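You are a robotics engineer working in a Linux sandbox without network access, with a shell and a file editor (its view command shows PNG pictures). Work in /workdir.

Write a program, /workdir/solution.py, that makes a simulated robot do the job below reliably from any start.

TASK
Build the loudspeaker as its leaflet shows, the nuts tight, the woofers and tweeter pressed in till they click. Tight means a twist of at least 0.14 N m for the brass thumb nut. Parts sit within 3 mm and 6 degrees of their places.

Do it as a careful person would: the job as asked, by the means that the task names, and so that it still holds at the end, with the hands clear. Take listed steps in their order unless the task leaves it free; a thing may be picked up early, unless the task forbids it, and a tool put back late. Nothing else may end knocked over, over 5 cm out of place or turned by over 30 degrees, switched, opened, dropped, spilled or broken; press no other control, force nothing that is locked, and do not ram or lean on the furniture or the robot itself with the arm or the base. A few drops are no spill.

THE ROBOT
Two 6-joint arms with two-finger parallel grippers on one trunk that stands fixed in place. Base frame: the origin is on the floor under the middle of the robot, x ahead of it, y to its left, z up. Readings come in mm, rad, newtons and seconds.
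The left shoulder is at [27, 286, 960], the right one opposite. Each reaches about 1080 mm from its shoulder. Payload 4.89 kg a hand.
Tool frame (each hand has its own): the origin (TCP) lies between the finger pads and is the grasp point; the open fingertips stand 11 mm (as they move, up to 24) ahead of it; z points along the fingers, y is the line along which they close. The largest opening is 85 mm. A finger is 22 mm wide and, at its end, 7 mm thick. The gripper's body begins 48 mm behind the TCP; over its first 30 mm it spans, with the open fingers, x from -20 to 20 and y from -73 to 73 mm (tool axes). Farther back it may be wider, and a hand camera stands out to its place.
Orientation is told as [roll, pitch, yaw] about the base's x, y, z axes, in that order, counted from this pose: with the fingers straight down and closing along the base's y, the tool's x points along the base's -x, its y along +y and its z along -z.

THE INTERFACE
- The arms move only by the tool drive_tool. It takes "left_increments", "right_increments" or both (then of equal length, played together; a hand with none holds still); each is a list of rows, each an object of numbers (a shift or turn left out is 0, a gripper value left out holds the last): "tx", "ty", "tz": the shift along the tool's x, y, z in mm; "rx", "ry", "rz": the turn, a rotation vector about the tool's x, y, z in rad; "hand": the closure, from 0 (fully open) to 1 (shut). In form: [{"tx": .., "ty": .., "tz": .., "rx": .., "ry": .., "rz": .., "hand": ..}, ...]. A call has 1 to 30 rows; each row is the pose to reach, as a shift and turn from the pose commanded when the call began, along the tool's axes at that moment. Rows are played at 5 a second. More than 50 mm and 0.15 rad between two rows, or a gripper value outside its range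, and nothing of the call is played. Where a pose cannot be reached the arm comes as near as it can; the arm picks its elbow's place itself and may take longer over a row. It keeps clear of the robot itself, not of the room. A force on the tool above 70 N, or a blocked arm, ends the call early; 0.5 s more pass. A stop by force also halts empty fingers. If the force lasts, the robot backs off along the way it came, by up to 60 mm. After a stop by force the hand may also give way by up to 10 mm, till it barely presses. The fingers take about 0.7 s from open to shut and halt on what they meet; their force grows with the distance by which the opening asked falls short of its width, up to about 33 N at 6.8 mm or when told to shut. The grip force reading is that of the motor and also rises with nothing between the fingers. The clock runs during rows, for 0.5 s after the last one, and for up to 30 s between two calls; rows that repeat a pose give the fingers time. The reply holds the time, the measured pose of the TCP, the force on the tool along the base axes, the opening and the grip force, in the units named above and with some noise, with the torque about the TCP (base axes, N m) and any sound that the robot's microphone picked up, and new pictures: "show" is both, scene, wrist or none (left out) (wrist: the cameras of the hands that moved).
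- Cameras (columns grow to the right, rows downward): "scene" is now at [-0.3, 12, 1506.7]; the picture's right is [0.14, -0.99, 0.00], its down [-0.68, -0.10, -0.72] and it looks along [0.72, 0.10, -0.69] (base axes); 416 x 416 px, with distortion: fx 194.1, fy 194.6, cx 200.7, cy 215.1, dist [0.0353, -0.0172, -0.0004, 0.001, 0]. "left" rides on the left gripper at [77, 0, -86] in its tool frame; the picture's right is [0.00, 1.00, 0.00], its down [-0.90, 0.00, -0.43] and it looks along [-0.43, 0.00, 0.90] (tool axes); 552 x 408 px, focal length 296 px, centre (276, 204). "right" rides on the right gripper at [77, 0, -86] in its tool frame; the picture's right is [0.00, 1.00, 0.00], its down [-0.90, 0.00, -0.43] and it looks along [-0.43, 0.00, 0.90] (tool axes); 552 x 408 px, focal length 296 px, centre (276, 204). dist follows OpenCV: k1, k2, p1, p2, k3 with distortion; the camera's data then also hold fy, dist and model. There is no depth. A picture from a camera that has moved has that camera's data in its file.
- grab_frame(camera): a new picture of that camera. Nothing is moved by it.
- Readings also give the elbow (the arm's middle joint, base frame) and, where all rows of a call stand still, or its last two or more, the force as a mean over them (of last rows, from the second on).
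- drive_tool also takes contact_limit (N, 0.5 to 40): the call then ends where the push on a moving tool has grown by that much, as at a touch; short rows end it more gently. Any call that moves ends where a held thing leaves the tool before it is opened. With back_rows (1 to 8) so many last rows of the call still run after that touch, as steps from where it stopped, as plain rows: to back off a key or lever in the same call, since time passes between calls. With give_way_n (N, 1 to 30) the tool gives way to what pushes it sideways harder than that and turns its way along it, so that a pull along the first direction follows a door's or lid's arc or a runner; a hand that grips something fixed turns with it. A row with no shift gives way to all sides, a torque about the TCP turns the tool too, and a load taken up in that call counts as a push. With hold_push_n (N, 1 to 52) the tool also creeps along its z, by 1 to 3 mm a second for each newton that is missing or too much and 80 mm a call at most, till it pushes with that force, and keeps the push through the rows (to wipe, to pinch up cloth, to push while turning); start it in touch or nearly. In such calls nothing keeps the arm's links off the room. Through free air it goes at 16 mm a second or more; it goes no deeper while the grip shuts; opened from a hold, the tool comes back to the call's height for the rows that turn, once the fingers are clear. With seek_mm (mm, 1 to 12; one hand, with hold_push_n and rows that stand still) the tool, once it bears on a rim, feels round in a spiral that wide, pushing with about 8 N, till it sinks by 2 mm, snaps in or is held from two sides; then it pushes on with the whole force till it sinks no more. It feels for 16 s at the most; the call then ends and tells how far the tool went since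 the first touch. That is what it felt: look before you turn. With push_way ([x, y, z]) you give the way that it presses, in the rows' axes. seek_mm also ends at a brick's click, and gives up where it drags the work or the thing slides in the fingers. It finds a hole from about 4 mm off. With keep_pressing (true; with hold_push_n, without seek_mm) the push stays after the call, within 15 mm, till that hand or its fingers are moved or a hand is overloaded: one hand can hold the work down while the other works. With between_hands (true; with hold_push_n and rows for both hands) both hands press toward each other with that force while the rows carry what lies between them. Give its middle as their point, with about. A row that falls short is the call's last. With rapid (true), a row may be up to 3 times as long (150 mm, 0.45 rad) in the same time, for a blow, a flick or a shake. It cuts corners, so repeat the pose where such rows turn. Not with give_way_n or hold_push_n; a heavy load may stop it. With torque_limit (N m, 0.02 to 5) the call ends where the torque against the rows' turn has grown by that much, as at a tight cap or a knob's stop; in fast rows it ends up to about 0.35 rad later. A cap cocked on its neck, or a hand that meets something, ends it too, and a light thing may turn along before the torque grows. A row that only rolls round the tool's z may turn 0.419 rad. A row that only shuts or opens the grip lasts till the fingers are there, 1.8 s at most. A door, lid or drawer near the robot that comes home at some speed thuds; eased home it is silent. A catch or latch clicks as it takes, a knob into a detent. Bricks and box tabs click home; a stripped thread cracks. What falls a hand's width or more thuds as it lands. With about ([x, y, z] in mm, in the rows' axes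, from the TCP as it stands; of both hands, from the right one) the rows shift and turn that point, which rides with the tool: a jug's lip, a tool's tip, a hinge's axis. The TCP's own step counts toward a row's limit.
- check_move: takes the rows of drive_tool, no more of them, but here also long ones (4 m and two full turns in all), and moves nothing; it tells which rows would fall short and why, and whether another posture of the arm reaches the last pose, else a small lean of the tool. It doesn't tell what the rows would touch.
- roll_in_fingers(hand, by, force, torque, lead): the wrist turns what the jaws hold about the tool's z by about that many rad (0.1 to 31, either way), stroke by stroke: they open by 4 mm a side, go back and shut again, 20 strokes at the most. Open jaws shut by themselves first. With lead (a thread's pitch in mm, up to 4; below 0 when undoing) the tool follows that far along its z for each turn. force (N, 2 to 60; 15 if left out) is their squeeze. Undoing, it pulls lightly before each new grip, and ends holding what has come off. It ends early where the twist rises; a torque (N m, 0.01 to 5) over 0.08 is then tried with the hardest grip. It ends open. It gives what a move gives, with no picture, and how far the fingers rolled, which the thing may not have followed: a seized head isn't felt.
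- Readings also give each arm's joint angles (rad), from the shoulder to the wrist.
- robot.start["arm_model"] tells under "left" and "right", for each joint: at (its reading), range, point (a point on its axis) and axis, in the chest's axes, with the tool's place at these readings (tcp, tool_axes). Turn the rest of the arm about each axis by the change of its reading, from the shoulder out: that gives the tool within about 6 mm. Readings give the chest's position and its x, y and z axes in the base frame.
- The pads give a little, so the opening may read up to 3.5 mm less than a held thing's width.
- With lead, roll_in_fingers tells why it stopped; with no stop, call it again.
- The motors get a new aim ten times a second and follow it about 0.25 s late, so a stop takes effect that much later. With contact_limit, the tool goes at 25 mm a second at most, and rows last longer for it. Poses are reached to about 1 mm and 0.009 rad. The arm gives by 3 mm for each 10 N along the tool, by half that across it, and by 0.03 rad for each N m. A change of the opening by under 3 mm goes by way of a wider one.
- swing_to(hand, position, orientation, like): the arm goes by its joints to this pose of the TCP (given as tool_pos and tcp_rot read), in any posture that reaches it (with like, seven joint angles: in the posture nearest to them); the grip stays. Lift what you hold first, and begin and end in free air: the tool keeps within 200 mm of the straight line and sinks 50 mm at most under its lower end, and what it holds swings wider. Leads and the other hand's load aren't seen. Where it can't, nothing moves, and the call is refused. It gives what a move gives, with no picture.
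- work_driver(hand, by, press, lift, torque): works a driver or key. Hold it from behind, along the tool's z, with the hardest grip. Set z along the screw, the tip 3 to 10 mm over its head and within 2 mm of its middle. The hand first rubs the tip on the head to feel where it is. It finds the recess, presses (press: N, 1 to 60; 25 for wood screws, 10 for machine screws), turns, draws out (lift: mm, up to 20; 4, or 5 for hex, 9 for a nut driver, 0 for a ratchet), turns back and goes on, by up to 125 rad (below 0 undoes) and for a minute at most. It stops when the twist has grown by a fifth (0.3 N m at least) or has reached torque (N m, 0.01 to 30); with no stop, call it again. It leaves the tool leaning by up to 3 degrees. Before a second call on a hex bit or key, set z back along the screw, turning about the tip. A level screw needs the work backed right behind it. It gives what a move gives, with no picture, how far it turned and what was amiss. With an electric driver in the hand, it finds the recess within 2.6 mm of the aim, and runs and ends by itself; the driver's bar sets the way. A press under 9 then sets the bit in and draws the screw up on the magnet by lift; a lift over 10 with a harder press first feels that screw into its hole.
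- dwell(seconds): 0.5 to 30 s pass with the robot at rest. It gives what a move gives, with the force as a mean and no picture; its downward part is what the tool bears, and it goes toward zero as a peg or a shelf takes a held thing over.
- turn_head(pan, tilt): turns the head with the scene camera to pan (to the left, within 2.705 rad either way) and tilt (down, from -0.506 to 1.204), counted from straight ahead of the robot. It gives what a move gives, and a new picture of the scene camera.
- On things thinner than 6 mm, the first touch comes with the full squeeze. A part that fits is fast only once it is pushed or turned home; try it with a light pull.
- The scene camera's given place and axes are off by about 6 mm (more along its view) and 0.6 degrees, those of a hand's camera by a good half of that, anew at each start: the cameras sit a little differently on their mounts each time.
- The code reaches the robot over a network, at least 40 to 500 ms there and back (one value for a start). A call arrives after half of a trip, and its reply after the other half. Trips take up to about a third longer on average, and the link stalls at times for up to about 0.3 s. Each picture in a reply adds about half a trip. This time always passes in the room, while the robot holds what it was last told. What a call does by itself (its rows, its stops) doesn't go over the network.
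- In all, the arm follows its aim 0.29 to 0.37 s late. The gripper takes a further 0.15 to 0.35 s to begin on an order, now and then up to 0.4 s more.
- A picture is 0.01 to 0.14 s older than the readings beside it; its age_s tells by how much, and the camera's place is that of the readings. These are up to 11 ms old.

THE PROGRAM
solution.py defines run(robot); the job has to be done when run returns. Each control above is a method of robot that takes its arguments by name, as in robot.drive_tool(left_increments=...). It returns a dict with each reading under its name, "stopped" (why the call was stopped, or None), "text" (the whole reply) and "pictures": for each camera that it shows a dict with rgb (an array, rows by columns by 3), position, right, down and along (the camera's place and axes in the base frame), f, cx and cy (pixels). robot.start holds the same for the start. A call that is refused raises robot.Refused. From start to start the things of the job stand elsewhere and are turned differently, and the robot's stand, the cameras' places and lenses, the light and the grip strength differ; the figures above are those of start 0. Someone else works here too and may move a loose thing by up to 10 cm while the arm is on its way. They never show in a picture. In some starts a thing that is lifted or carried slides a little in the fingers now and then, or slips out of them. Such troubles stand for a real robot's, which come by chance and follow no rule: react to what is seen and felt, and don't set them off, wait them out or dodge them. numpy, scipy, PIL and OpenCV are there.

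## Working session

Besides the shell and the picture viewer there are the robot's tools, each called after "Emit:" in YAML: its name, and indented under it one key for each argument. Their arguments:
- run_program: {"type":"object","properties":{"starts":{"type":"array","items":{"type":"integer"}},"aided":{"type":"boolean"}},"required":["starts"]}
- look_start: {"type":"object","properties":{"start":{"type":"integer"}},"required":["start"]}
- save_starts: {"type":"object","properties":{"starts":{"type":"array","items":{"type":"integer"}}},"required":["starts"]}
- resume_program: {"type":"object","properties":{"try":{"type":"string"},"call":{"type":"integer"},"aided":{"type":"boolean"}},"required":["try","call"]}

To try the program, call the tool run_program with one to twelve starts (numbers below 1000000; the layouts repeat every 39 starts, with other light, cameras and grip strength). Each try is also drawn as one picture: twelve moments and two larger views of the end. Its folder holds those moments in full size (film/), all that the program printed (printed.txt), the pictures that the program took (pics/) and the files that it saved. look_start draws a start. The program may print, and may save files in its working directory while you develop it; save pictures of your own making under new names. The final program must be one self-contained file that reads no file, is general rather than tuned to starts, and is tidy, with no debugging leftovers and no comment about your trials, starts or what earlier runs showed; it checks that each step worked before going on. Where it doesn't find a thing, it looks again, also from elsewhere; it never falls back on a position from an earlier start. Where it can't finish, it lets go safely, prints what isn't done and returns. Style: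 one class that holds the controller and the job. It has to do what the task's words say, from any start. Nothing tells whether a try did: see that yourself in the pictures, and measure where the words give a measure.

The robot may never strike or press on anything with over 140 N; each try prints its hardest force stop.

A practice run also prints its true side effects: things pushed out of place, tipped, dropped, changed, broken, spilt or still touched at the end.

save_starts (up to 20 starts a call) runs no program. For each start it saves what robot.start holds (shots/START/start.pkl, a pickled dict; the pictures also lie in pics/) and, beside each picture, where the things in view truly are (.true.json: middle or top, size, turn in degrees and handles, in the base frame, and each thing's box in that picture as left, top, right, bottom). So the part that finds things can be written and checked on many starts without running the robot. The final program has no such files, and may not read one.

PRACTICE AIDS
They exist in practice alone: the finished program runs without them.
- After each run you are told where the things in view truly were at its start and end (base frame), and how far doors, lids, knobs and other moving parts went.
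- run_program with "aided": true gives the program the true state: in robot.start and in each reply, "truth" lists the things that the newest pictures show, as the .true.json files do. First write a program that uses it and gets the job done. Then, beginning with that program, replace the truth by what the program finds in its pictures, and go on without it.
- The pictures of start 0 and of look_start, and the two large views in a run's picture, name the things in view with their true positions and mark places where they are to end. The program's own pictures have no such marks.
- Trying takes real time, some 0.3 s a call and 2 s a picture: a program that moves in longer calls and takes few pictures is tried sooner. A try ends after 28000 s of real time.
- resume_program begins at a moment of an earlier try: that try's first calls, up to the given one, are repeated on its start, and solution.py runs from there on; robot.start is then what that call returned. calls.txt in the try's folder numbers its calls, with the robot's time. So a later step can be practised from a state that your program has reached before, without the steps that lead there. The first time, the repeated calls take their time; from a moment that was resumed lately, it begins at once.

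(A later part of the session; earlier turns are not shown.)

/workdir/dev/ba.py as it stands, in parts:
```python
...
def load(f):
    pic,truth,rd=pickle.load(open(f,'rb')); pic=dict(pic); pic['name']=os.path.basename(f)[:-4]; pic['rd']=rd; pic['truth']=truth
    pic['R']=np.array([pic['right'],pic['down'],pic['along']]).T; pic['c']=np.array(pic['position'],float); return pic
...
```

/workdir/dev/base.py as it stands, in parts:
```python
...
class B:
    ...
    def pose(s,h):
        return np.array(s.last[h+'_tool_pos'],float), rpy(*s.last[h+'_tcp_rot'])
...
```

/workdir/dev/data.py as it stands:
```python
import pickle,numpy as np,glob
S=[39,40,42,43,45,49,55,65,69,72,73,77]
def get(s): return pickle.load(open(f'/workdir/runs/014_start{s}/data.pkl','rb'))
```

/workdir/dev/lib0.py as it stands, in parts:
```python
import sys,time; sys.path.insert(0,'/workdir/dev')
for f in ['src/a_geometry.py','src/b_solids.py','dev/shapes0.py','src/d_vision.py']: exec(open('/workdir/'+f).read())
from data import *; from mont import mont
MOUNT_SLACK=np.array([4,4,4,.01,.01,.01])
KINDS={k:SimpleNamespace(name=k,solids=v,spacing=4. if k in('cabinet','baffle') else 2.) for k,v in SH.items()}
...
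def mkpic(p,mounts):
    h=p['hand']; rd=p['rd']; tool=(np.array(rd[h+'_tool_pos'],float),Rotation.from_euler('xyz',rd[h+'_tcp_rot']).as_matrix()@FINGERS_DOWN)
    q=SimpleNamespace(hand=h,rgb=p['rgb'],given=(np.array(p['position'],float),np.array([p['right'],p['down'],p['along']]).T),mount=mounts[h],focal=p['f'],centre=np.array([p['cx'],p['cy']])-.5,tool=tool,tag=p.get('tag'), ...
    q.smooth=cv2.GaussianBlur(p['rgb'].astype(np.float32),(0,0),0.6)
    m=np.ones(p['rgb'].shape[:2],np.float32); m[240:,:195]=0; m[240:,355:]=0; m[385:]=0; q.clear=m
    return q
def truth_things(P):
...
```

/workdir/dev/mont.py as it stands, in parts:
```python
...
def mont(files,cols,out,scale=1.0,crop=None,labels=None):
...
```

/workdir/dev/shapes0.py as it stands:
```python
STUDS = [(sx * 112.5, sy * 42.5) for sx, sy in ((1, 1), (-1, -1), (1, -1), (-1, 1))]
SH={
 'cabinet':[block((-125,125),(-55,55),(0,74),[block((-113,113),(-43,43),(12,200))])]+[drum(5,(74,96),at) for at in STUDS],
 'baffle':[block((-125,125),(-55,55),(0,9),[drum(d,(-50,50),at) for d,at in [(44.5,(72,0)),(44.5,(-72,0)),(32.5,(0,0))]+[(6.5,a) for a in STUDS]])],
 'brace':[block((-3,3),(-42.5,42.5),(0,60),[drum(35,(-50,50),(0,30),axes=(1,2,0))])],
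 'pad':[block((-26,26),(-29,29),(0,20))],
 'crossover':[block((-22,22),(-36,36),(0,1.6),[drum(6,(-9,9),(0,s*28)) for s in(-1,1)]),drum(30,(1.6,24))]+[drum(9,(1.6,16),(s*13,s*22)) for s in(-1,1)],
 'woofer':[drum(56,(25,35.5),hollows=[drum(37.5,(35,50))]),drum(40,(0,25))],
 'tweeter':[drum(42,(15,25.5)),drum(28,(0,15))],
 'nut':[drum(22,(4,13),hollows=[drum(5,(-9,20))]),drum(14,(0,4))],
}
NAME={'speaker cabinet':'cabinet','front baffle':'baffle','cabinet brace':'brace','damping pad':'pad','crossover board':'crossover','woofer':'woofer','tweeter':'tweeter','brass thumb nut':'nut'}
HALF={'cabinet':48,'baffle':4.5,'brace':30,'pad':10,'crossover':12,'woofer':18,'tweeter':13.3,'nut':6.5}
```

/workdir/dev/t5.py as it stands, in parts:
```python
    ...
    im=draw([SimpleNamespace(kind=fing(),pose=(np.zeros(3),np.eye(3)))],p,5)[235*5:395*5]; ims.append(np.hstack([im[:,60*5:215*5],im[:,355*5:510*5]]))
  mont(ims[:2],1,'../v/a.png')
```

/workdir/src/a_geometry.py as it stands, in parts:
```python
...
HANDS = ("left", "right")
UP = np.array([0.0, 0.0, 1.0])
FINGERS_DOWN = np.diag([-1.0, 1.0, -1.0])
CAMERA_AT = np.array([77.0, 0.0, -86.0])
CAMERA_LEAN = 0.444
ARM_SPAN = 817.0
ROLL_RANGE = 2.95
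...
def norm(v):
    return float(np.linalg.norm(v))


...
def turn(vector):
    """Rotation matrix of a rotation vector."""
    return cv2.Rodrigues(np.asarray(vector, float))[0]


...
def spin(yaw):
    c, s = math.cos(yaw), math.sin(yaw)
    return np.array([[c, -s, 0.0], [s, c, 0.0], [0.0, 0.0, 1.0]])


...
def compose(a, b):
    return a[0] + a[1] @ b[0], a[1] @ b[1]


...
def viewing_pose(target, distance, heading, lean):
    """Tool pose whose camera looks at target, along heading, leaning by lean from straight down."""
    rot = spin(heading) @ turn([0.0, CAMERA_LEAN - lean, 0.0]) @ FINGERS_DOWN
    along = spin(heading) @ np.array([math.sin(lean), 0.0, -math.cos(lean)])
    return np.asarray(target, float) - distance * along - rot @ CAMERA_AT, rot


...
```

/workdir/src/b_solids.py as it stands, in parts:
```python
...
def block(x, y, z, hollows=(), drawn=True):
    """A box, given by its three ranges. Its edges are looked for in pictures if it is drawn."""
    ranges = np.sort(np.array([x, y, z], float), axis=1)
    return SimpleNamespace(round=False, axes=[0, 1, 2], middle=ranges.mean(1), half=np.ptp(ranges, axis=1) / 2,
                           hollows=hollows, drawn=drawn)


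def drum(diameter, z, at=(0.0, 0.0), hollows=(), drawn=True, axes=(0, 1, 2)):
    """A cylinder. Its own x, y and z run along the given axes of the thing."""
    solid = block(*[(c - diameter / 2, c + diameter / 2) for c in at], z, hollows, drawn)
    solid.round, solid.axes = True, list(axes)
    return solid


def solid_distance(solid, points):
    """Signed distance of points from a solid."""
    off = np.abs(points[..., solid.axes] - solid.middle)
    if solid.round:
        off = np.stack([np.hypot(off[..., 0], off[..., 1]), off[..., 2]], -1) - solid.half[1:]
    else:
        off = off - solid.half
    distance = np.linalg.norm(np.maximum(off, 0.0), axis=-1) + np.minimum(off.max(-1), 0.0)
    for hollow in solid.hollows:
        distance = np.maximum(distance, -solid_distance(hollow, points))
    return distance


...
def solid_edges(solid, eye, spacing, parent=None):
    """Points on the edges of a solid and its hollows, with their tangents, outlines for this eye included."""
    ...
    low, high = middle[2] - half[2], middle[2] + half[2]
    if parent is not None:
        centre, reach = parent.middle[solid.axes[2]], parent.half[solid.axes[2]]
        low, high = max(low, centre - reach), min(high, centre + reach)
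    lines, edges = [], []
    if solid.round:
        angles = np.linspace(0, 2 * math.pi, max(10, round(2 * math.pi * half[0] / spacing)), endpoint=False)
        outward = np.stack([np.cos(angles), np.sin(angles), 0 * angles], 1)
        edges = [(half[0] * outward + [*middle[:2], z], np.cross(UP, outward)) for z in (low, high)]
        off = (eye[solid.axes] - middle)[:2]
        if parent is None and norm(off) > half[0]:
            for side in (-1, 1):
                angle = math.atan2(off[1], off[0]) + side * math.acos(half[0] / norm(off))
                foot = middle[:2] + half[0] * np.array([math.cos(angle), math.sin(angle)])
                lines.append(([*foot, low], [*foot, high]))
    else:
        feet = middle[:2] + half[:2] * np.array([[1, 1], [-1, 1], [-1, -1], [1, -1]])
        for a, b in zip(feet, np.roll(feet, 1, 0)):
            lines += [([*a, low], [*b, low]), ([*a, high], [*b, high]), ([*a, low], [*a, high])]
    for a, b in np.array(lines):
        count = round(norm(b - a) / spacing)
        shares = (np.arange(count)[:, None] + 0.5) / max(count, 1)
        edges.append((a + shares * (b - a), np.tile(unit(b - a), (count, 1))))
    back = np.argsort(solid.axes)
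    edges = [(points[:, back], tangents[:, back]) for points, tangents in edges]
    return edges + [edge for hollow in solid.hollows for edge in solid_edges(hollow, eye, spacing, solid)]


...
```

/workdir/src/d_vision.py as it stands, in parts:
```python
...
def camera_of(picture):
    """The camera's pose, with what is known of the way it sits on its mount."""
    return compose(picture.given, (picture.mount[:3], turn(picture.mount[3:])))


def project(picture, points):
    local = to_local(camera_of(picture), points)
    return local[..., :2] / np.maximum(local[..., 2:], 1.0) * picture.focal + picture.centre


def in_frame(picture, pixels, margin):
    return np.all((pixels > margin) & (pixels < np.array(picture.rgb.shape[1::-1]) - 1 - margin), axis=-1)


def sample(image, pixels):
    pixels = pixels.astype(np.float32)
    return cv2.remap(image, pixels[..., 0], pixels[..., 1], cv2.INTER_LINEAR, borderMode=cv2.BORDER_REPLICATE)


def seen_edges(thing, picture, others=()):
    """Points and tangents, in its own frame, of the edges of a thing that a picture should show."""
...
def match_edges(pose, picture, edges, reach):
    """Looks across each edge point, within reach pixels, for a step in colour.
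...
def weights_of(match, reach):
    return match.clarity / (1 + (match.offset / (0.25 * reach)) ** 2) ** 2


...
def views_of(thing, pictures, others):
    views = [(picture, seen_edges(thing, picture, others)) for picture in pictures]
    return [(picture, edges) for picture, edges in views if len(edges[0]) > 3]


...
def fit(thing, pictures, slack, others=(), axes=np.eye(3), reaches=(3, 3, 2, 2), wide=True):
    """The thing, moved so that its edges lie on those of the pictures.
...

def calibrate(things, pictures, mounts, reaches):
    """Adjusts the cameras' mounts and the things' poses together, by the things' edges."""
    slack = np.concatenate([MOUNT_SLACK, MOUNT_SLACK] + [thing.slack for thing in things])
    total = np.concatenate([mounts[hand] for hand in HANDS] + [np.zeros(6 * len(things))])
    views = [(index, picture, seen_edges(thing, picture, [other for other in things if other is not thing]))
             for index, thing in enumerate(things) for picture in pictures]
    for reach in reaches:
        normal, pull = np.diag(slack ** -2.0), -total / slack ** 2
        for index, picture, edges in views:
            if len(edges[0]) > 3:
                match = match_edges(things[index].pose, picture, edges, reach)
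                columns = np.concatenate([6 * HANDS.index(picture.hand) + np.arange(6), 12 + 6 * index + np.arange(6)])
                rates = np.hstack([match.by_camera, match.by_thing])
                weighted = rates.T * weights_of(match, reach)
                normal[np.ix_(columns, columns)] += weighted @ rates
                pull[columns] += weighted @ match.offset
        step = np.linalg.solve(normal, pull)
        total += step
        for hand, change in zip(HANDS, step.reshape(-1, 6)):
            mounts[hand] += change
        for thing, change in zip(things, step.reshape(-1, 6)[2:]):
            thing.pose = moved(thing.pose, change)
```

```bash
cd /workdir
python - <<'E'
s=open('src/a_geometry.py').read()
s=s.replace('''CAMERA_AT = np.array([77.0, 0.0, -86.0])
CAMERA_LEAN = 0.444
''','''CAMERA_AT = np.array([76.8, 0.0, -85.8])
CAMERA_AXES = np.array([[0.0, 1.0, 0.0], [-0.9026, 0.0, -0.4305], [-0.4305, 0.0, 0.9026]]).T
SIGHT_LEAN = 0.27  # from the tool's z to the middle of what the camera sees past the fingers
''')
s=s.replace("rot = spin(heading) @ turn([0.0, CAMERA_LEAN - lean, 0.0])","rot = spin(heading) @ turn([0.0, SIGHT_LEAN - lean, 0.0])")
open('src/a_geometry.py','w').write(s)
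s=open('src/d_vision.py').read()
s=s.replace('''    return compose(picture.given, (picture.mount[:3], turn(picture.mount[3:])))''','''    return compose(picture.tool, (CAMERA_AT + CAMERA_AXES @ picture.mount[:3], CAMERA_AXES @ turn(picture.mount[3:])))''')
s=s.replace('''def calibrate(things, pictures, mounts, reaches):
    """Adjusts the cameras' mounts and the things' poses together, by the things' edges."""
    slack = np.concatenate([MOUNT_SLACK, MOUNT_SLACK] + [thing.slack for thing in things])
    total = np.concatenate([mounts[hand] for hand in HANDS] + [np.zeros(6 * len(things))])
    views = [(index, picture, seen_edges(thing, picture, [other for other in things if other is not thing]))
             for index, thing in enumerate(things) for picture in pictures]
    for reach in reaches:
        normal, pull = np.diag(slack ** -2.0), -total / slack ** 2
        for index, picture, edges in views:
            if len(edges[0]) > 3:
                match = match_edges(things[index].pose, picture, edges, reach)
                columns = np.concatenate([6 * HANDS.index(picture.hand) + np.arange(6), 12 + 6 * index + np.arange(6)])
                rates = np.hstack([match.by_camera, match.by_thing])
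                weighted = rates.T * weights_of(match, reach)
                normal[np.ix_(columns, columns)] += weighted @ rates
                pull[columns] += weighted @ match.offset
''','''def calibrate(sightings, mounts, reaches):
    """Adjusts the cameras' mounts and the things' poses together, by the things' edges.

    Each sighting is a thing, how far it may shift and turn, and its views.
    """
    things = [thing for thing, _, _ in sightings]
    slack = np.concatenate([MOUNT_SLACK, MOUNT_SLACK] + [slack for _, slack, _ in sightings])
    total = np.concatenate([mounts[hand] for hand in HANDS] + [np.zeros(6 * len(things))])
    for reach in reaches:
        normal, pull = np.diag(slack ** -2.0), -total / slack ** 2
        for index, (thing, _, views) in enumerate(sightings):
            for picture, edges in views:
                match = match_edges(thing.pose, picture, edges, reach)
                columns = np.concatenate([6 * HANDS.index(picture.hand) + np.arange(6), 12 + 6 * index + np.arange(6)])
                rates = np.hstack([match.by_camera, match.by_thing])
                weighted = rates.T * weights_of(match, reach)
                normal[np.ix_(columns, columns)] += weighted @ rates
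                pull[columns] += weighted @ match.offset
''')
open('src/d_vision.py','w').write(s)
E
cd dev; cat > t4.py <<'E'
from lib0 import *
import pickle,copy
np.set_printoptions(precision=2,suppress=True,linewidth=200)
I=(np.zeros(3),np.eye(3))
def fing(tip=10.7,t2=7.9,base=-26.7,i=42.5,m=44.1,o=49.2,xp=11,xm=-10.6):
  return SimpleNamespace(name='f',spacing=1.,solids=[b for s in(-1,1) for b in(block((xp,xp),(s*m,s*o),(base,t2)),block((xm,xp),(s*i,s*i),(base,tip)))])
def meanpic(pics):
    p=copy.copy(pics[0]); p.smooth=np.mean([q.smooth for q in pics],0); p.clear=np.ones_like(p.clear); p.tool=I; return p
def run(s,sub,usef=True,FK=None):
    P=get(s); mounts={h:np.zeros(6) for h in HANDS}; pics=[mkpic(p,mounts) for p in P]; sights=[]; sd={}
    for h in HANDS:
        mp=meanpic([q for q in pics if q.hand==h][:6]); f=SimpleNamespace(kind=FK or fing(),pose=I)
        r=fit(f,[mp],[5,5,5,1e-4,1e-4,1e-4]); mounts[h][:3]=-r.pose[0]@CAMERA_AXES; sd[h]=(mounts[h][:3].copy(),r.match)
        if usef: sights.append((f,np.array([.1,.05,.2,1e-4,1e-4,1e-4]),views_of(f,[mp],())))
    pics=[p for p in pics if sub=='all' or (p.tag=='survey')==(sub=='survey')]
    T=[t for t in truth_things(P) if t.tilt==0]
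    for t in T:
        if t.kind.name in('cabinet','baffle'): t.pose[0][2]=740 if t.kind.name=='cabinet' else 760; t.slack=np.array([9,9,.01,1e-4,1e-4,.1])
        else: t.pose[0][2]=740 if t.pose[0][2]<744 else 748; t.slack=np.array([9,9,.01,1e-4,1e-4,.1])
    for re in([6,6,5,5,4,4],[3,3,2,2,2,2]):
        calibrate(sights+[(t,t.slack,views_of(t,pics,[o for o in T if o is not t])) for t in T if t.kind.name in USE],mounts,re)
    return mounts,T,sd,pics
USE=('cabinet','baffle','crossover','nut','brace')
if __name__=='__main__':
  out={}
  for s in S:
    ref,T,sd,pics=run(s,'all')
    for t in T:
        r=fit(t,pics,[2,2,.01,1e-4,1e-4,.02],[o for o in T if o is not t]); t.pose=r.pose; t.m=r.match
    out[s]=(ref,[(t.kind.name,t.pose) for t in T])
    print(s,*[ref[h]*[1,1,1,1e3,1e3,1e3] for h in HANDS],'seed',*[sd[h][0]-ref[h][:3] for h in HANDS],np.array([sd[h][1] for h in HANDS]))
    d=np.array([(t.pose[0]-t.c)[:2] for t in T]); print('    xy err mean',d.mean(0),'sd',d.std(0),' m:',' '.join(f"{t.kind.name[:3]}{t.m:.2f}" for t in T))
    for sub,uf in (('survey',True),('all',False)):
        m=run(s,sub,uf)[0]; print('  ',sub.ljust(7),*[(m[h]-ref[h])*[1,1,1,1e3,1e3,1e3] for h in HANDS])
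  pickle.dump(out,open('/workdir/dev/cal.pk','wb'))
E
python t4.py
```

```text
39 [-1.53 -0.68 -3.27 -2.31 -9.31  0.31] [ 2.97 -1.79 -0.27 -3.92  2.77  7.86] seed [-1.08  0.48 -0.19] [-0.27  0.72 -0.21] [0.73 0.68]
    xy err mean [-0.12 -0.22] sd [0.31 0.26]  m: cab0.70 bra0.71 bra0.71 cro0.72 pad0.46 pad0.44 baf0.86 woo0.56 twe0.60 nut0.67 nut0.70 nut0.73 nut0.71
   survey  [-0.01  0.11  0.07 -0.12  0.04 -0.04] [-0.17  0.3   0.25  0.16  0.03 -0.56]
   all     [-0.04 -0.05 -0.   -0.14  0.11  0.02] [ 0.36 -0.21  0.07 -0.69 -1.08 -0.26]
40 [ 2.22 -1.62  1.49 -3.67  1.61 -5.1 ] [-0.7  -0.45  5.12  0.54 -1.35 -2.64] seed [ 0.36  0.68 -0.39] [ 0.09 -0.01 -0.27] [0.73 0.7 ]
    xy err mean [ 0.03 -0.02] sd [0.42 0.39]  m: cab0.64 bra0.72 bra0.68 cro0.67 pad0.43 pad0.41 baf0.80 woo0.61 woo0.69 twe0.62 nut0.69 nut0.64 nut0.63
   survey  [-0.08  0.26  0.12  0.23 -0.34 -0.5 ] [ 0.1   0.08 -0.32 -0.46  0.75  1.5 ]
   all     [ 0.14 -0.05 -0.01 -0.15 -0.45 -0.12] [-0.22 -0.05  0.01 -0.21  0.74  0.23]
42 [-1.07 -1.83  4.43  5.47 -0.04  7.73] [ 1.26 -0.04 -4.04 -2.75  0.54 -5.16] seed [-0.45 -0.7   0.06] [0.34 0.49 0.08] [0.69 0.77]
    xy err mean [0.18 0.06] sd [0.42 0.41]  m: cab0.71 bra0.74 cro0.73 baf0.85 woo0.56 woo0.60 twe0.58 nut0.71 nut0.69 nut0.68 nut0.70 pad0.48 bra0.76
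   survey  [ 0.05 -0.31  0.08 -0.72 -0.05  0.08] [-0.22  0.75 -0.13  4.89  1.52 -1.01]
   all     [-0.02  0.02  0.01  0.06  0.04 -0.02] [ 0.07 -0.27 -0.01 -0.9  -0.22 -0.17]
43 [-1.88  0.86 -2.5   1.06 -6.5   5.34] [ 2.35  0.81  0.18 -0.04 -0.87  0.97] seed [-0.93  0.05 -0.01] [-0.14  0.52 -0.59] [0.75 0.75]
    xy err mean [-0.12 -0.21] sd [0.39 0.39]  m: cab0.72 bra0.75 bra0.70 cro0.72 pad0.50 baf0.84 woo0.55 woo0.55 twe0.56 nut0.65 nut0.65 nut0.67
   survey  [ 0.1   0.12  0.14  0.15 -0.21 -0.51] [-0.02  0.39 -0.2   0.84  0.16  0.16]
   all     [-0.15 -0.01  0.01 -0.05  0.47  0.15] [-0.02 -0.19  0.   -0.56  0.05 -0.02]
45 [ 1.98  1.47 -8.38 -6.42 -4.43 -5.71] [ 4.74 -1.84  2.73 -2.18  4.3  -1.98] seed [-0.15  0.55  0.56] [ 0.56  0.58 -0.31] [0.64 0.76]
    xy err mean [-0.06  0.08] sd [0.37 0.29]  m: cab0.66 bra0.75 bra0.70 cro0.70 pad0.48 baf0.84 woo0.48 woo0.48 twe0.62 nut0.62 nut0.61 nut0.62 nut0.64
   survey  [0.02 0.26 0.03 0.29 0.38 0.25] [ 0.02  0.36  0.1   0.46 -0.68 -0.65]
   all     [-0.07 -0.04  0.01 -0.14  0.21  0.05] [ 0.08 -0.26 -0.   -0.82 -0.27 -0.06]
49 [-3.3   2.46  2.9  -6.57  4.29  0.41] [-2.89  0.95 -8.44 -7.07  6.31  1.76] seed [ 0.43  0.78 -0.37] [ 0.72  0.81 -0.18] [0.73 0.69]
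    xy err mean [-0.29  0.13] sd [0.32 0.28]  m: cab0.63 bra0.69 bra0.67 cro0.69 pad0.46 baf0.82 woo0.56 woo0.54 twe0.60 nut0.66 nut0.60 nut0.65 nut0.61
   survey  [-0.13  0.13  0.29 -0.01  0.45 -1.39] [ 0.13 -0.02  0.3  -0.17  0.19  1.01]
   all     [ 0.03 -0.03 -0.   -0.09 -0.08 -0.01] [-0.13 -0.07  0.01 -0.22  0.36  0.08]
55 [-0.99 -0.04  0.62  4.14  5.69  0.86] [-2.39 -0.81 -2.72 -1.53  4.12  2.85] seed [ 0.56 -0.32 -0.11] [ 0.35  0.44 -0.72] [0.72 0.78]
    xy err mean [ 0.07 -0.1 ] sd [0.24 0.44]  m: cab0.70 bra0.70 bra0.72 cro0.73 pad0.47 pad0.49 baf0.81 woo0.56 woo0.78 nut0.66 nut0.66 nut0.64 nut0.76
   survey  [-0.03  0.07 -0.08  0.16 -0.1  -0.51] [ 0.03  0.09 -0.09  0.46 -0.13 -0.28]
   all     [ 0.06 -0.05 -0.01 -0.15 -0.18 -0.04] [-0.1   0.01  0.01  0.03  0.29  0.14]
65 [  3.57   0.99  -0.99  -0.42  -5.84 -10.38] [ 1.05  3.72  4.62 -4.81  2.42  1.47] seed [-0.06 -0.16  0.93] [ 0.17  0.61 -0.82] [0.67 0.76]
    xy err mean [-0.04 -0.39] sd [0.34 0.17]  m: cab0.73 bra0.79 bra0.76 pad0.49 baf0.85 woo0.60 woo0.54 twe0.57 nut0.70 nut0.71 nut0.70 nut0.69
   survey  [ 0.03  0.36 -0.13  0.69 -0.6  -0.52] [-0.15  0.24 -0.64  1.01  0.95 -0.56]
   all     [ 0.04 -0.06  0.01 -0.17 -0.12 -0.02] [ 0.11  0.03  0.05  0.07 -0.32  0.01]
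69 [-5.21  2.54  1.61 -1.93  0.94  5.41] [-1.23  0.93  0.94  1.44 -5.91  5.69] seed [-0.22  0.63 -0.65] [-1.01 -0.05 -0.04] [0.69 0.72]
    xy err mean [ 0.23 -0.26] sd [0.31 0.24]  m: cab0.64 bra0.71 bra0.72 pad0.52 pad0.52 baf0.83 woo0.53 woo0.55 twe0.61 nut0.63 nut0.63 nut0.64
   survey  [-0.13  0.16  0.05  0.38  0.71 -0.86] [-0.01 -0.15  0.74  0.73 -0.52 -0.65]
   all     [ 0.08 -0.06  0.01 -0.21 -0.22 -0.09] [ 0.14 -0.06  0.01 -0.25 -0.42 -0.08]
72 [-6.02  4.38 -3.46 -0.72  1.18  0.63] [-2.76 -1.9  -3.84  3.76 -3.78  1.65] seed [ 0.08 -0.15  0.42] [-0.55 -0.14 -0.38] [0.67 0.79]
    xy err mean [-0.14 -0.08] sd [0.34 0.29]  m: cab0.72 bra0.76 bra0.79 cro0.74 pad0.50 baf0.84 woo0.52 twe0.64 nut0.69 nut0.73 nut0.74 nut0.77
   survey  [ 0.01  0.13 -0.51  0.46 -0.52 -0.65] [-0.09  0.4  -0.63  1.11  0.63 -0.28]
   all     [ 0.01 -0.01  0.01 -0.03 -0.02 -0.03] [ 0.16 -0.06  0.04 -0.17 -0.44 -0.07]
73 [ 0.72  0.18 -0.08  1.36  3.95  2.7 ] [ 4.83  0.21  0.51 -4.65 -6.95  4.47] seed [ 0.31 -0.07 -0.07] [-0.94  0.68 -0.81] [0.73 0.73]
    xy err mean [ 0.11 -0.2 ] sd [0.28 0.32]  m: cab0.62 bra0.73 bra0.64 cro0.69 pad0.44 pad0.47 baf0.81 woo0.60 twe0.54 nut0.60 nut0.66 nut0.58 nut0.57
   survey  [-0.01 -0.04  0.09 -0.2  -0.01 -0.18] [-0.05  0.14 -0.12  0.55  0.36 -0.83]
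   all     [-0.01 -0.02  0.01 -0.08  0.04 -0.01] [-0.18  0.   -0.02 -0.01  0.53  0.25]
77 [ 2.11  3.69  2.24 -2.06  2.51  1.14] [-0.07 -0.28  2.2   6.16  4.01 -0.36] seed [ 0.23  0.4  -0.39] [ 0.51 -0.48 -0.24] [0.73 0.71]
    xy err mean [-0.1  -0.06] sd [0.25 0.28]  m: cab0.69 bra0.72 bra0.70 cro0.69 pad0.40 pad0.47 baf0.79 woo0.49 woo0.54 twe0.61 nut0.62 nut0.65
   survey  [ 0.05  0.29 -0.23  0.92 -0.47 -0.11] [ 0.02 -0.05 -0.09  0.14  0.17 -0.13]
   all     [-0.03 -0.06  0.01 -0.19  0.1   0.04] [-0.16  0.12 -0.01  0.39  0.51  0.22]
```

```bash
cd /workdir/dev; cat > t8.py <<'E'
from lib0 import *
import pickle
import matplotlib; matplotlib.use('Agg'); import matplotlib.pyplot as plt
cal=pickle.load(open('cal.pk','rb'))
fig,ax=plt.subplots(2,4,figsize=(18,10))
D={s:[mkpic(p,cal[s][0]) for p in get(s)] for s in S}
for j,(name,R,H) in enumerate((('woofer',31,42),('tweeter',24,32),('nut',14,16),('crossover',19,28))):
    rs=np.arange(0,R,.25); zs=np.arange(-1,H,.25); E=np.zeros((2,len(zs),len(rs))); n=0
    for s in S:
        T=[SimpleNamespace(kind=KINDS[k],pose=p) for k,p in cal[s][1]]
        for t in T:
            if t.kind.name!=name: continue
            for p in D[s]:
                c=camera_of(p)[0]; d=c-t.pose[0]
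                if norm(d)>330 or norm(d[:2])<60: continue
                u=project(p,t.pose[0]+[0,0,H/2])
                if not in_frame(p,u,50) or (u[1]>205 and abs(u[0]-276)>40): continue
                a0=math.atan2(d[1],d[0]); n+=1
                for k in range(2):
                    a=a0+k*math.pi+np.linspace(-1.5,1.5,21)
                    for ai in a:
                        P=t.pose[0]+rs[None,:,None]*np.array([math.cos(ai),math.sin(ai),0])+zs[:,None,None]*UP
                        im=sample(p.smooth,project(p,P)); g=np.linalg.norm(np.gradient(im,axis=1),axis=-1)/(im.mean(-1)+30)
                        E[k]+=g**.7
    for k in range(2): ax[k,j].imshow(E[k],origin='lower',extent=(-.125,R-.125,-1.125,H-.125),cmap='magma'); ax[k,j].set_title(f"{name} {['near','far'][k]} {n}"); ax[k,j].set_xticks(range(0,R,2)); ax[k,j].set_yticks(range(0,H,2)); ax[k,j].grid(alpha=.15)
plt.tight_layout(); plt.savefig('../v/a.png',dpi=95)
E
python t8.py
```

```text
Traceback (most recent call last):
  File "/workdir/dev/t8.py", line 3, in <module>
    import matplotlib; matplotlib.use('Agg'); import matplotlib.pyplot as plt
    ^^^^^^^^^^^^^^^^^
ModuleNotFoundError: No module named 'matplotlib'
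```

View /workdir/v/a.png

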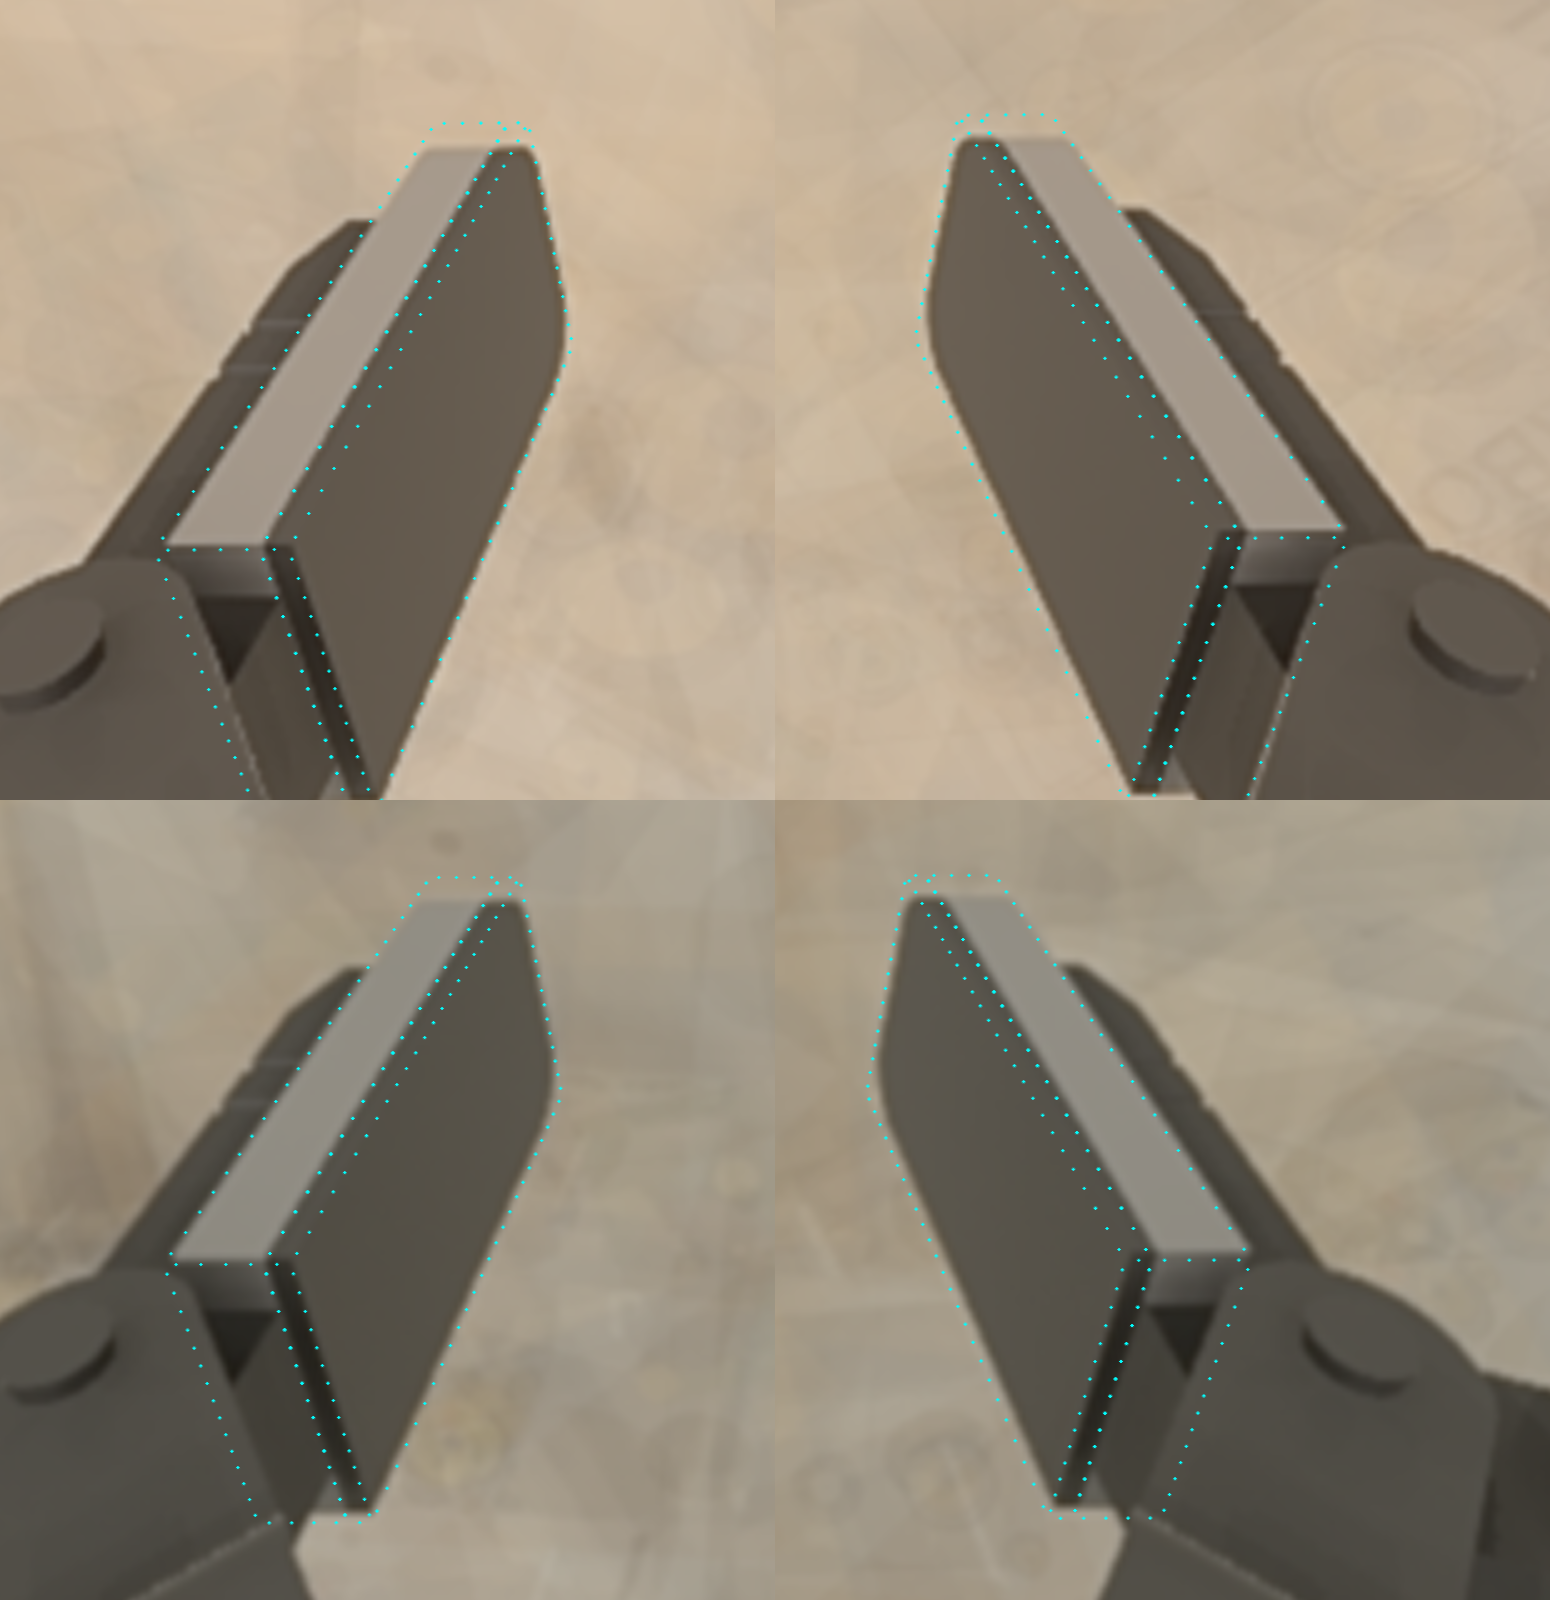

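```bash
cd /workdir/dev; python - <<'E'
s=open('t8.py').read()
s=s.replace("import matplotlib; matplotlib.use('Agg'); import matplotlib.pyplot as plt\n","").replace("fig,ax=plt.subplots(2,4,figsize=(18,10))","ims=[[],[]]")
s=s[:s.index("    for k in range(2): ax[k,j]")]+'''    for k in range(2):
        sc=3 if name=='woofer' else 4 if name!='nut' else 6
        e=E[k][::-1]; e=(e-e.min())/(e.max()-e.min()); im=cv2.applyColorMap((cv2.resize(e**.8,None,fx=sc,fy=sc)*255).astype(np.uint8),cv2.COLORMAP_MAGMA)
        for r in range(0,R,4): x=int((r*4+.5)*sc); cv2.line(im,(x,0),(x,999),(90,90,90),1); cv2.putText(im,str(r),(x,12),0,.4,(255,255,255))
        for z in range(0,H,4): y=int((len(zs)-(z+1)*4-.5)*sc); cv2.line(im,(0,y),(999,y),(90,90,90),1); cv2.putText(im,str(z),(0,y),0,.4,(255,255,255))
        ims[k].append(im)
mont(ims[0]+ims[1],4,'../v/a.png')
'''
open('t8.py','w').write(s)
E
python t8.py && echo ok
```

```text
ok
```

View /workdir/v/a.png

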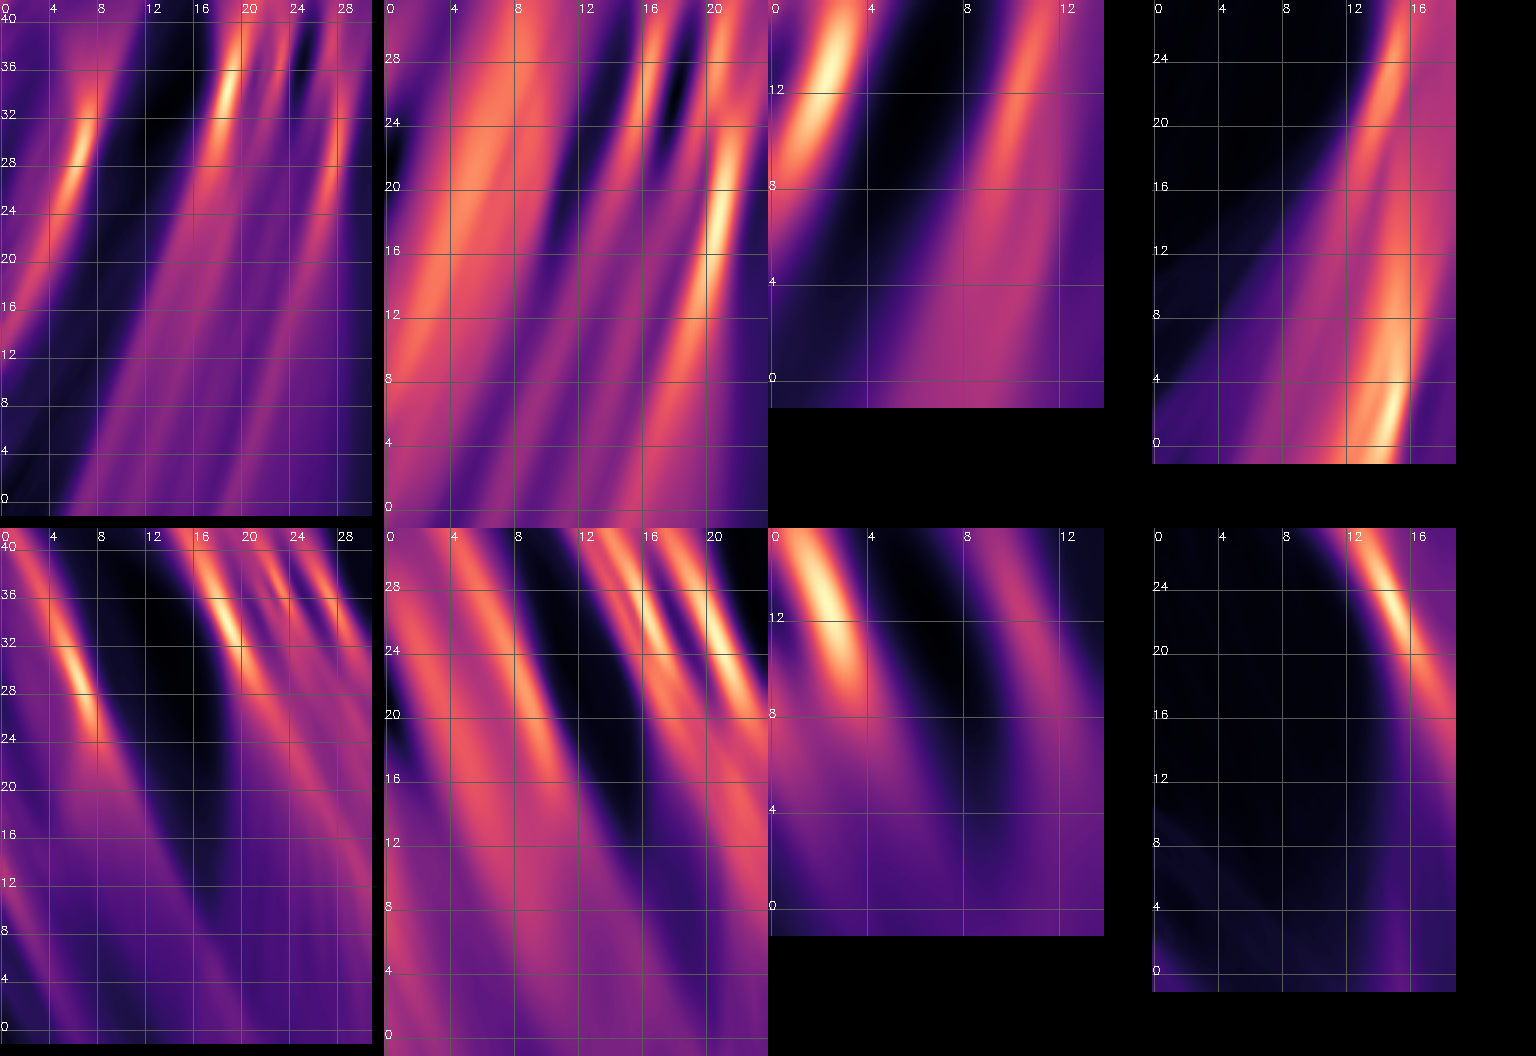

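```bash
cd /workdir; python - <<'E'
s=open('src/b_solids.py').read()
s=s.replace("for z in (low, high)]","for z in {low, high}]")
s=s.replace("for hollow in solid.hollows for edge in solid_edges(hollow, eye, spacing, solid)]","for hollow in solid.hollows if hollow.drawn\n                    for edge in solid_edges(hollow, eye, spacing, solid)]")
s=s.replace("    for a, b in np.array(lines):","    for a, b in np.unique(np.reshape(lines, (-1, 2, 3)), axis=0):")
s=s.replace('''def solid_distance(''','''def ring(diameter, z):
    """A circle that is only seen."""
    return drum(diameter, (z, z))


def solid_distance(''')
open('src/b_solids.py','w').write(s)
E
cd dev; cat > t9.py <<'E'
from lib0 import *
import pickle
cal=pickle.load(open('cal.pk','rb'))
D={s:[mkpic(p,cal[s][0]) for p in get(s)] for s in S}
def woofer(D=55.4,z0=29,z1=35.8,d1=46.4,za=36,d2=37.4,zb=34,d3=13.4,zc=29): return [drum(D,(z0,z1),hollows=[drum(46.8,(0,50),drawn=False)]),ring(d1,za),ring(d2,zb),ring(d3,zc),drum(40,(0,27))]
def tweeter(D=41.6,z0=19,z1=25.4,d1=32.4,za=26,d3=18.4,zc=21): return [drum(D,(z0,z1),hollows=[drum(33,(0,50),drawn=False)]),ring(d1,za),ring(d3,zc),drum(28,(0,17))]
def nut(D=21.2,z0=4,z1=12.8,d=4.8): return [drum(D,(z0,z1),hollows=[drum(d,(-9,50))]),drum(14,(0,4))]
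def crossover(x=22,y=36,t=1.6,D=29.6,h=23.4,d=8.4,hc=16,cx=13,cy=22,dh=6): return [block((-x,x),(-y,y),(0,t),[drum(dh,(-9,9),(0,s*28)) for s in(-1,1)]),drum(D,(t,h))]+[drum(d,(t,hc),(s*cx,s*cy)) for s in(-1,1)]
def pad(x=25.3,y=28.3,z0=1,z1=19): return [block((-x,x),(-y,y),(z0,z1))]
def brace(t=3,y=42.5,z0=0,z1=60,d=35,zc=30): return [block((-t,t),(-y,y),(z0,z1),[drum(d,(-50,50),(0,zc),axes=(1,2,0))])]
def baffle(x=125,y=55,z0=0,z1=9,d1=44.5,d2=32.5,d3=6.5,c=72,sx=112.5,sy=42.5): return [block((-x,x),(-y,y),(z0,z1),[drum(d,(-50,50),at) for d,at in [(d1,(c,0)),(d1,(-c,0)),(d2,(0,0))]+[(d3,(a*sx,b*sy)) for a in(-1,1) for b in(-1,1)]])]
def cabinet(x=125,y=55,z0=0,z1=74,xi=113,yi=43,f=12,ds=5,zs=96,sx=112.5,sy=42.5,dp=10,zp=16,py=28): return [block((-x,x),(-y,y),(z0,z1),[block((-xi,xi),(-yi,yi),(f,200))])]+[drum(ds,(z1,zs),(a*sx,b*sy)) for a in(-1,1) for b in(-1,1)]+[drum(dp,(f,zp),(0,b*py)) for b in(-1,1)]
import inspect
for name in sys.argv[1:]:
    F=globals()[name]; par={k:v.default for k,v in inspect.signature(F).parameters.items()}
    def K(par): return SimpleNamespace(name=name,solids=F(**par),spacing=KINDS[name].spacing)
    items=[]
    for s in S:
        T=[SimpleNamespace(kind=KINDS[k],pose=p) for k,p in cal[s][1]]
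        for t in T:
            if t.kind.name!=name: continue
            O=[o for o in T if o is not t and norm(o.pose[0]-t.pose[0])<220]
            ps=[p for p in D[s] if norm(camera_of(p)[0]-t.pose[0])<330 and len(seen_edges(t,p,O)[0])>.7*len(seen_edges(t,p)[0])>20][:3]
            if len(ps)>1: items.append((t,ps,O))
    items=items[:12]
    def sc(par):
        k=K(par); tot=[]
        for t,ps,O in items:
            t.kind=k
            for p,e in views_of(t,ps,()):
                m=match_edges(t.pose,p,e,1.5); tot.append(np.mean(m.clarity*np.exp(-(m.offset/.8)**2)))
        return np.mean(tot)
    for st in(.8,.4,.4,.2,.2,.1):
        for t,ps,O in items: t.kind=K(par); t.pose=fit(t,ps,[2,2,.01,1e-4,1e-4,.02],O,wide=False).pose
        best=sc(par)
        if st==.8: print(name,len(items),round(best,3),end=' -> ')
        for k in par:
            for d in(st,-st):
                q=dict(par); q[k]=round(q[k]+d,2); v=sc(q)
                if v>best+.0007: best,par=v,q; break
    print(round(best,3),par)
E
(python t9.py woofer tweeter nut crossover pad brace > /tmp/a.txt &  python t9.py baffle cabinet > /tmp/b.txt; wait); cat /tmp/a.txt /tmp/b.txt
```

```text
woofer 12 0.516 -> 0.596 {'D': 55.8, 'z0': 28.0, 'z1': 35.2, 'd1': 46.8, 'za': 36.4, 'd2': 37.3, 'zb': 33.8, 'd3': 13.4, 'zc': 28.8}
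tweeter 11 0.498 -> 0.597 {'D': 41.6, 'z0': 17.8, 'z1': 25.4, 'd1': 32.6, 'za': 26.8, 'd3': 16.8, 'zc': 22.5}
nut 12 0.639 -> 0.722 {'D': 20.6, 'z0': 3.6, 'z1': 12.6, 'd': 5.0}
crossover 10 0.643 -> 0.771 {'x': 22, 'y': 36.2, 't': 0.8, 'D': 29.5, 'h': 23.6, 'd': 8.5, 'hc': 14.8, 'cx': 15.0, 'cy': 22.0, 'dh': 4.6}
pad 12 0.6 -> 0.652 {'x': 25.5, 'y': 28.5, 'z0': 0.9, 'z1': 18.3}
brace 12 0.613 -> 0.69 {'t': 2.9, 'y': 42.1, 'z0': 0.4, 'z1': 59.4, 'd': 34.2, 'zc': 30}
baffle 12 0.774 -> 0.818 {'x': 125, 'y': 55, 'z0': 0.2, 'z1': 8.7, 'd1': 44.7, 'd2': 32.7, 'd3': 5.7, 'c': 72, 'sx': 112.5, 'sy': 42.5}
cabinet 12 0.607 -> 0.677 {'x': 125, 'y': 55, 'z0': 0, 'z1': 73.8, 'xi': 113.4, 'yi': 43.4, 'f': 11.8, 'ds': 3.2, 'zs': 96.0, 'sx': 112.4, 'sy': 42.5, 'dp': 9.2, 'zp': 16, 'py': 28}
```

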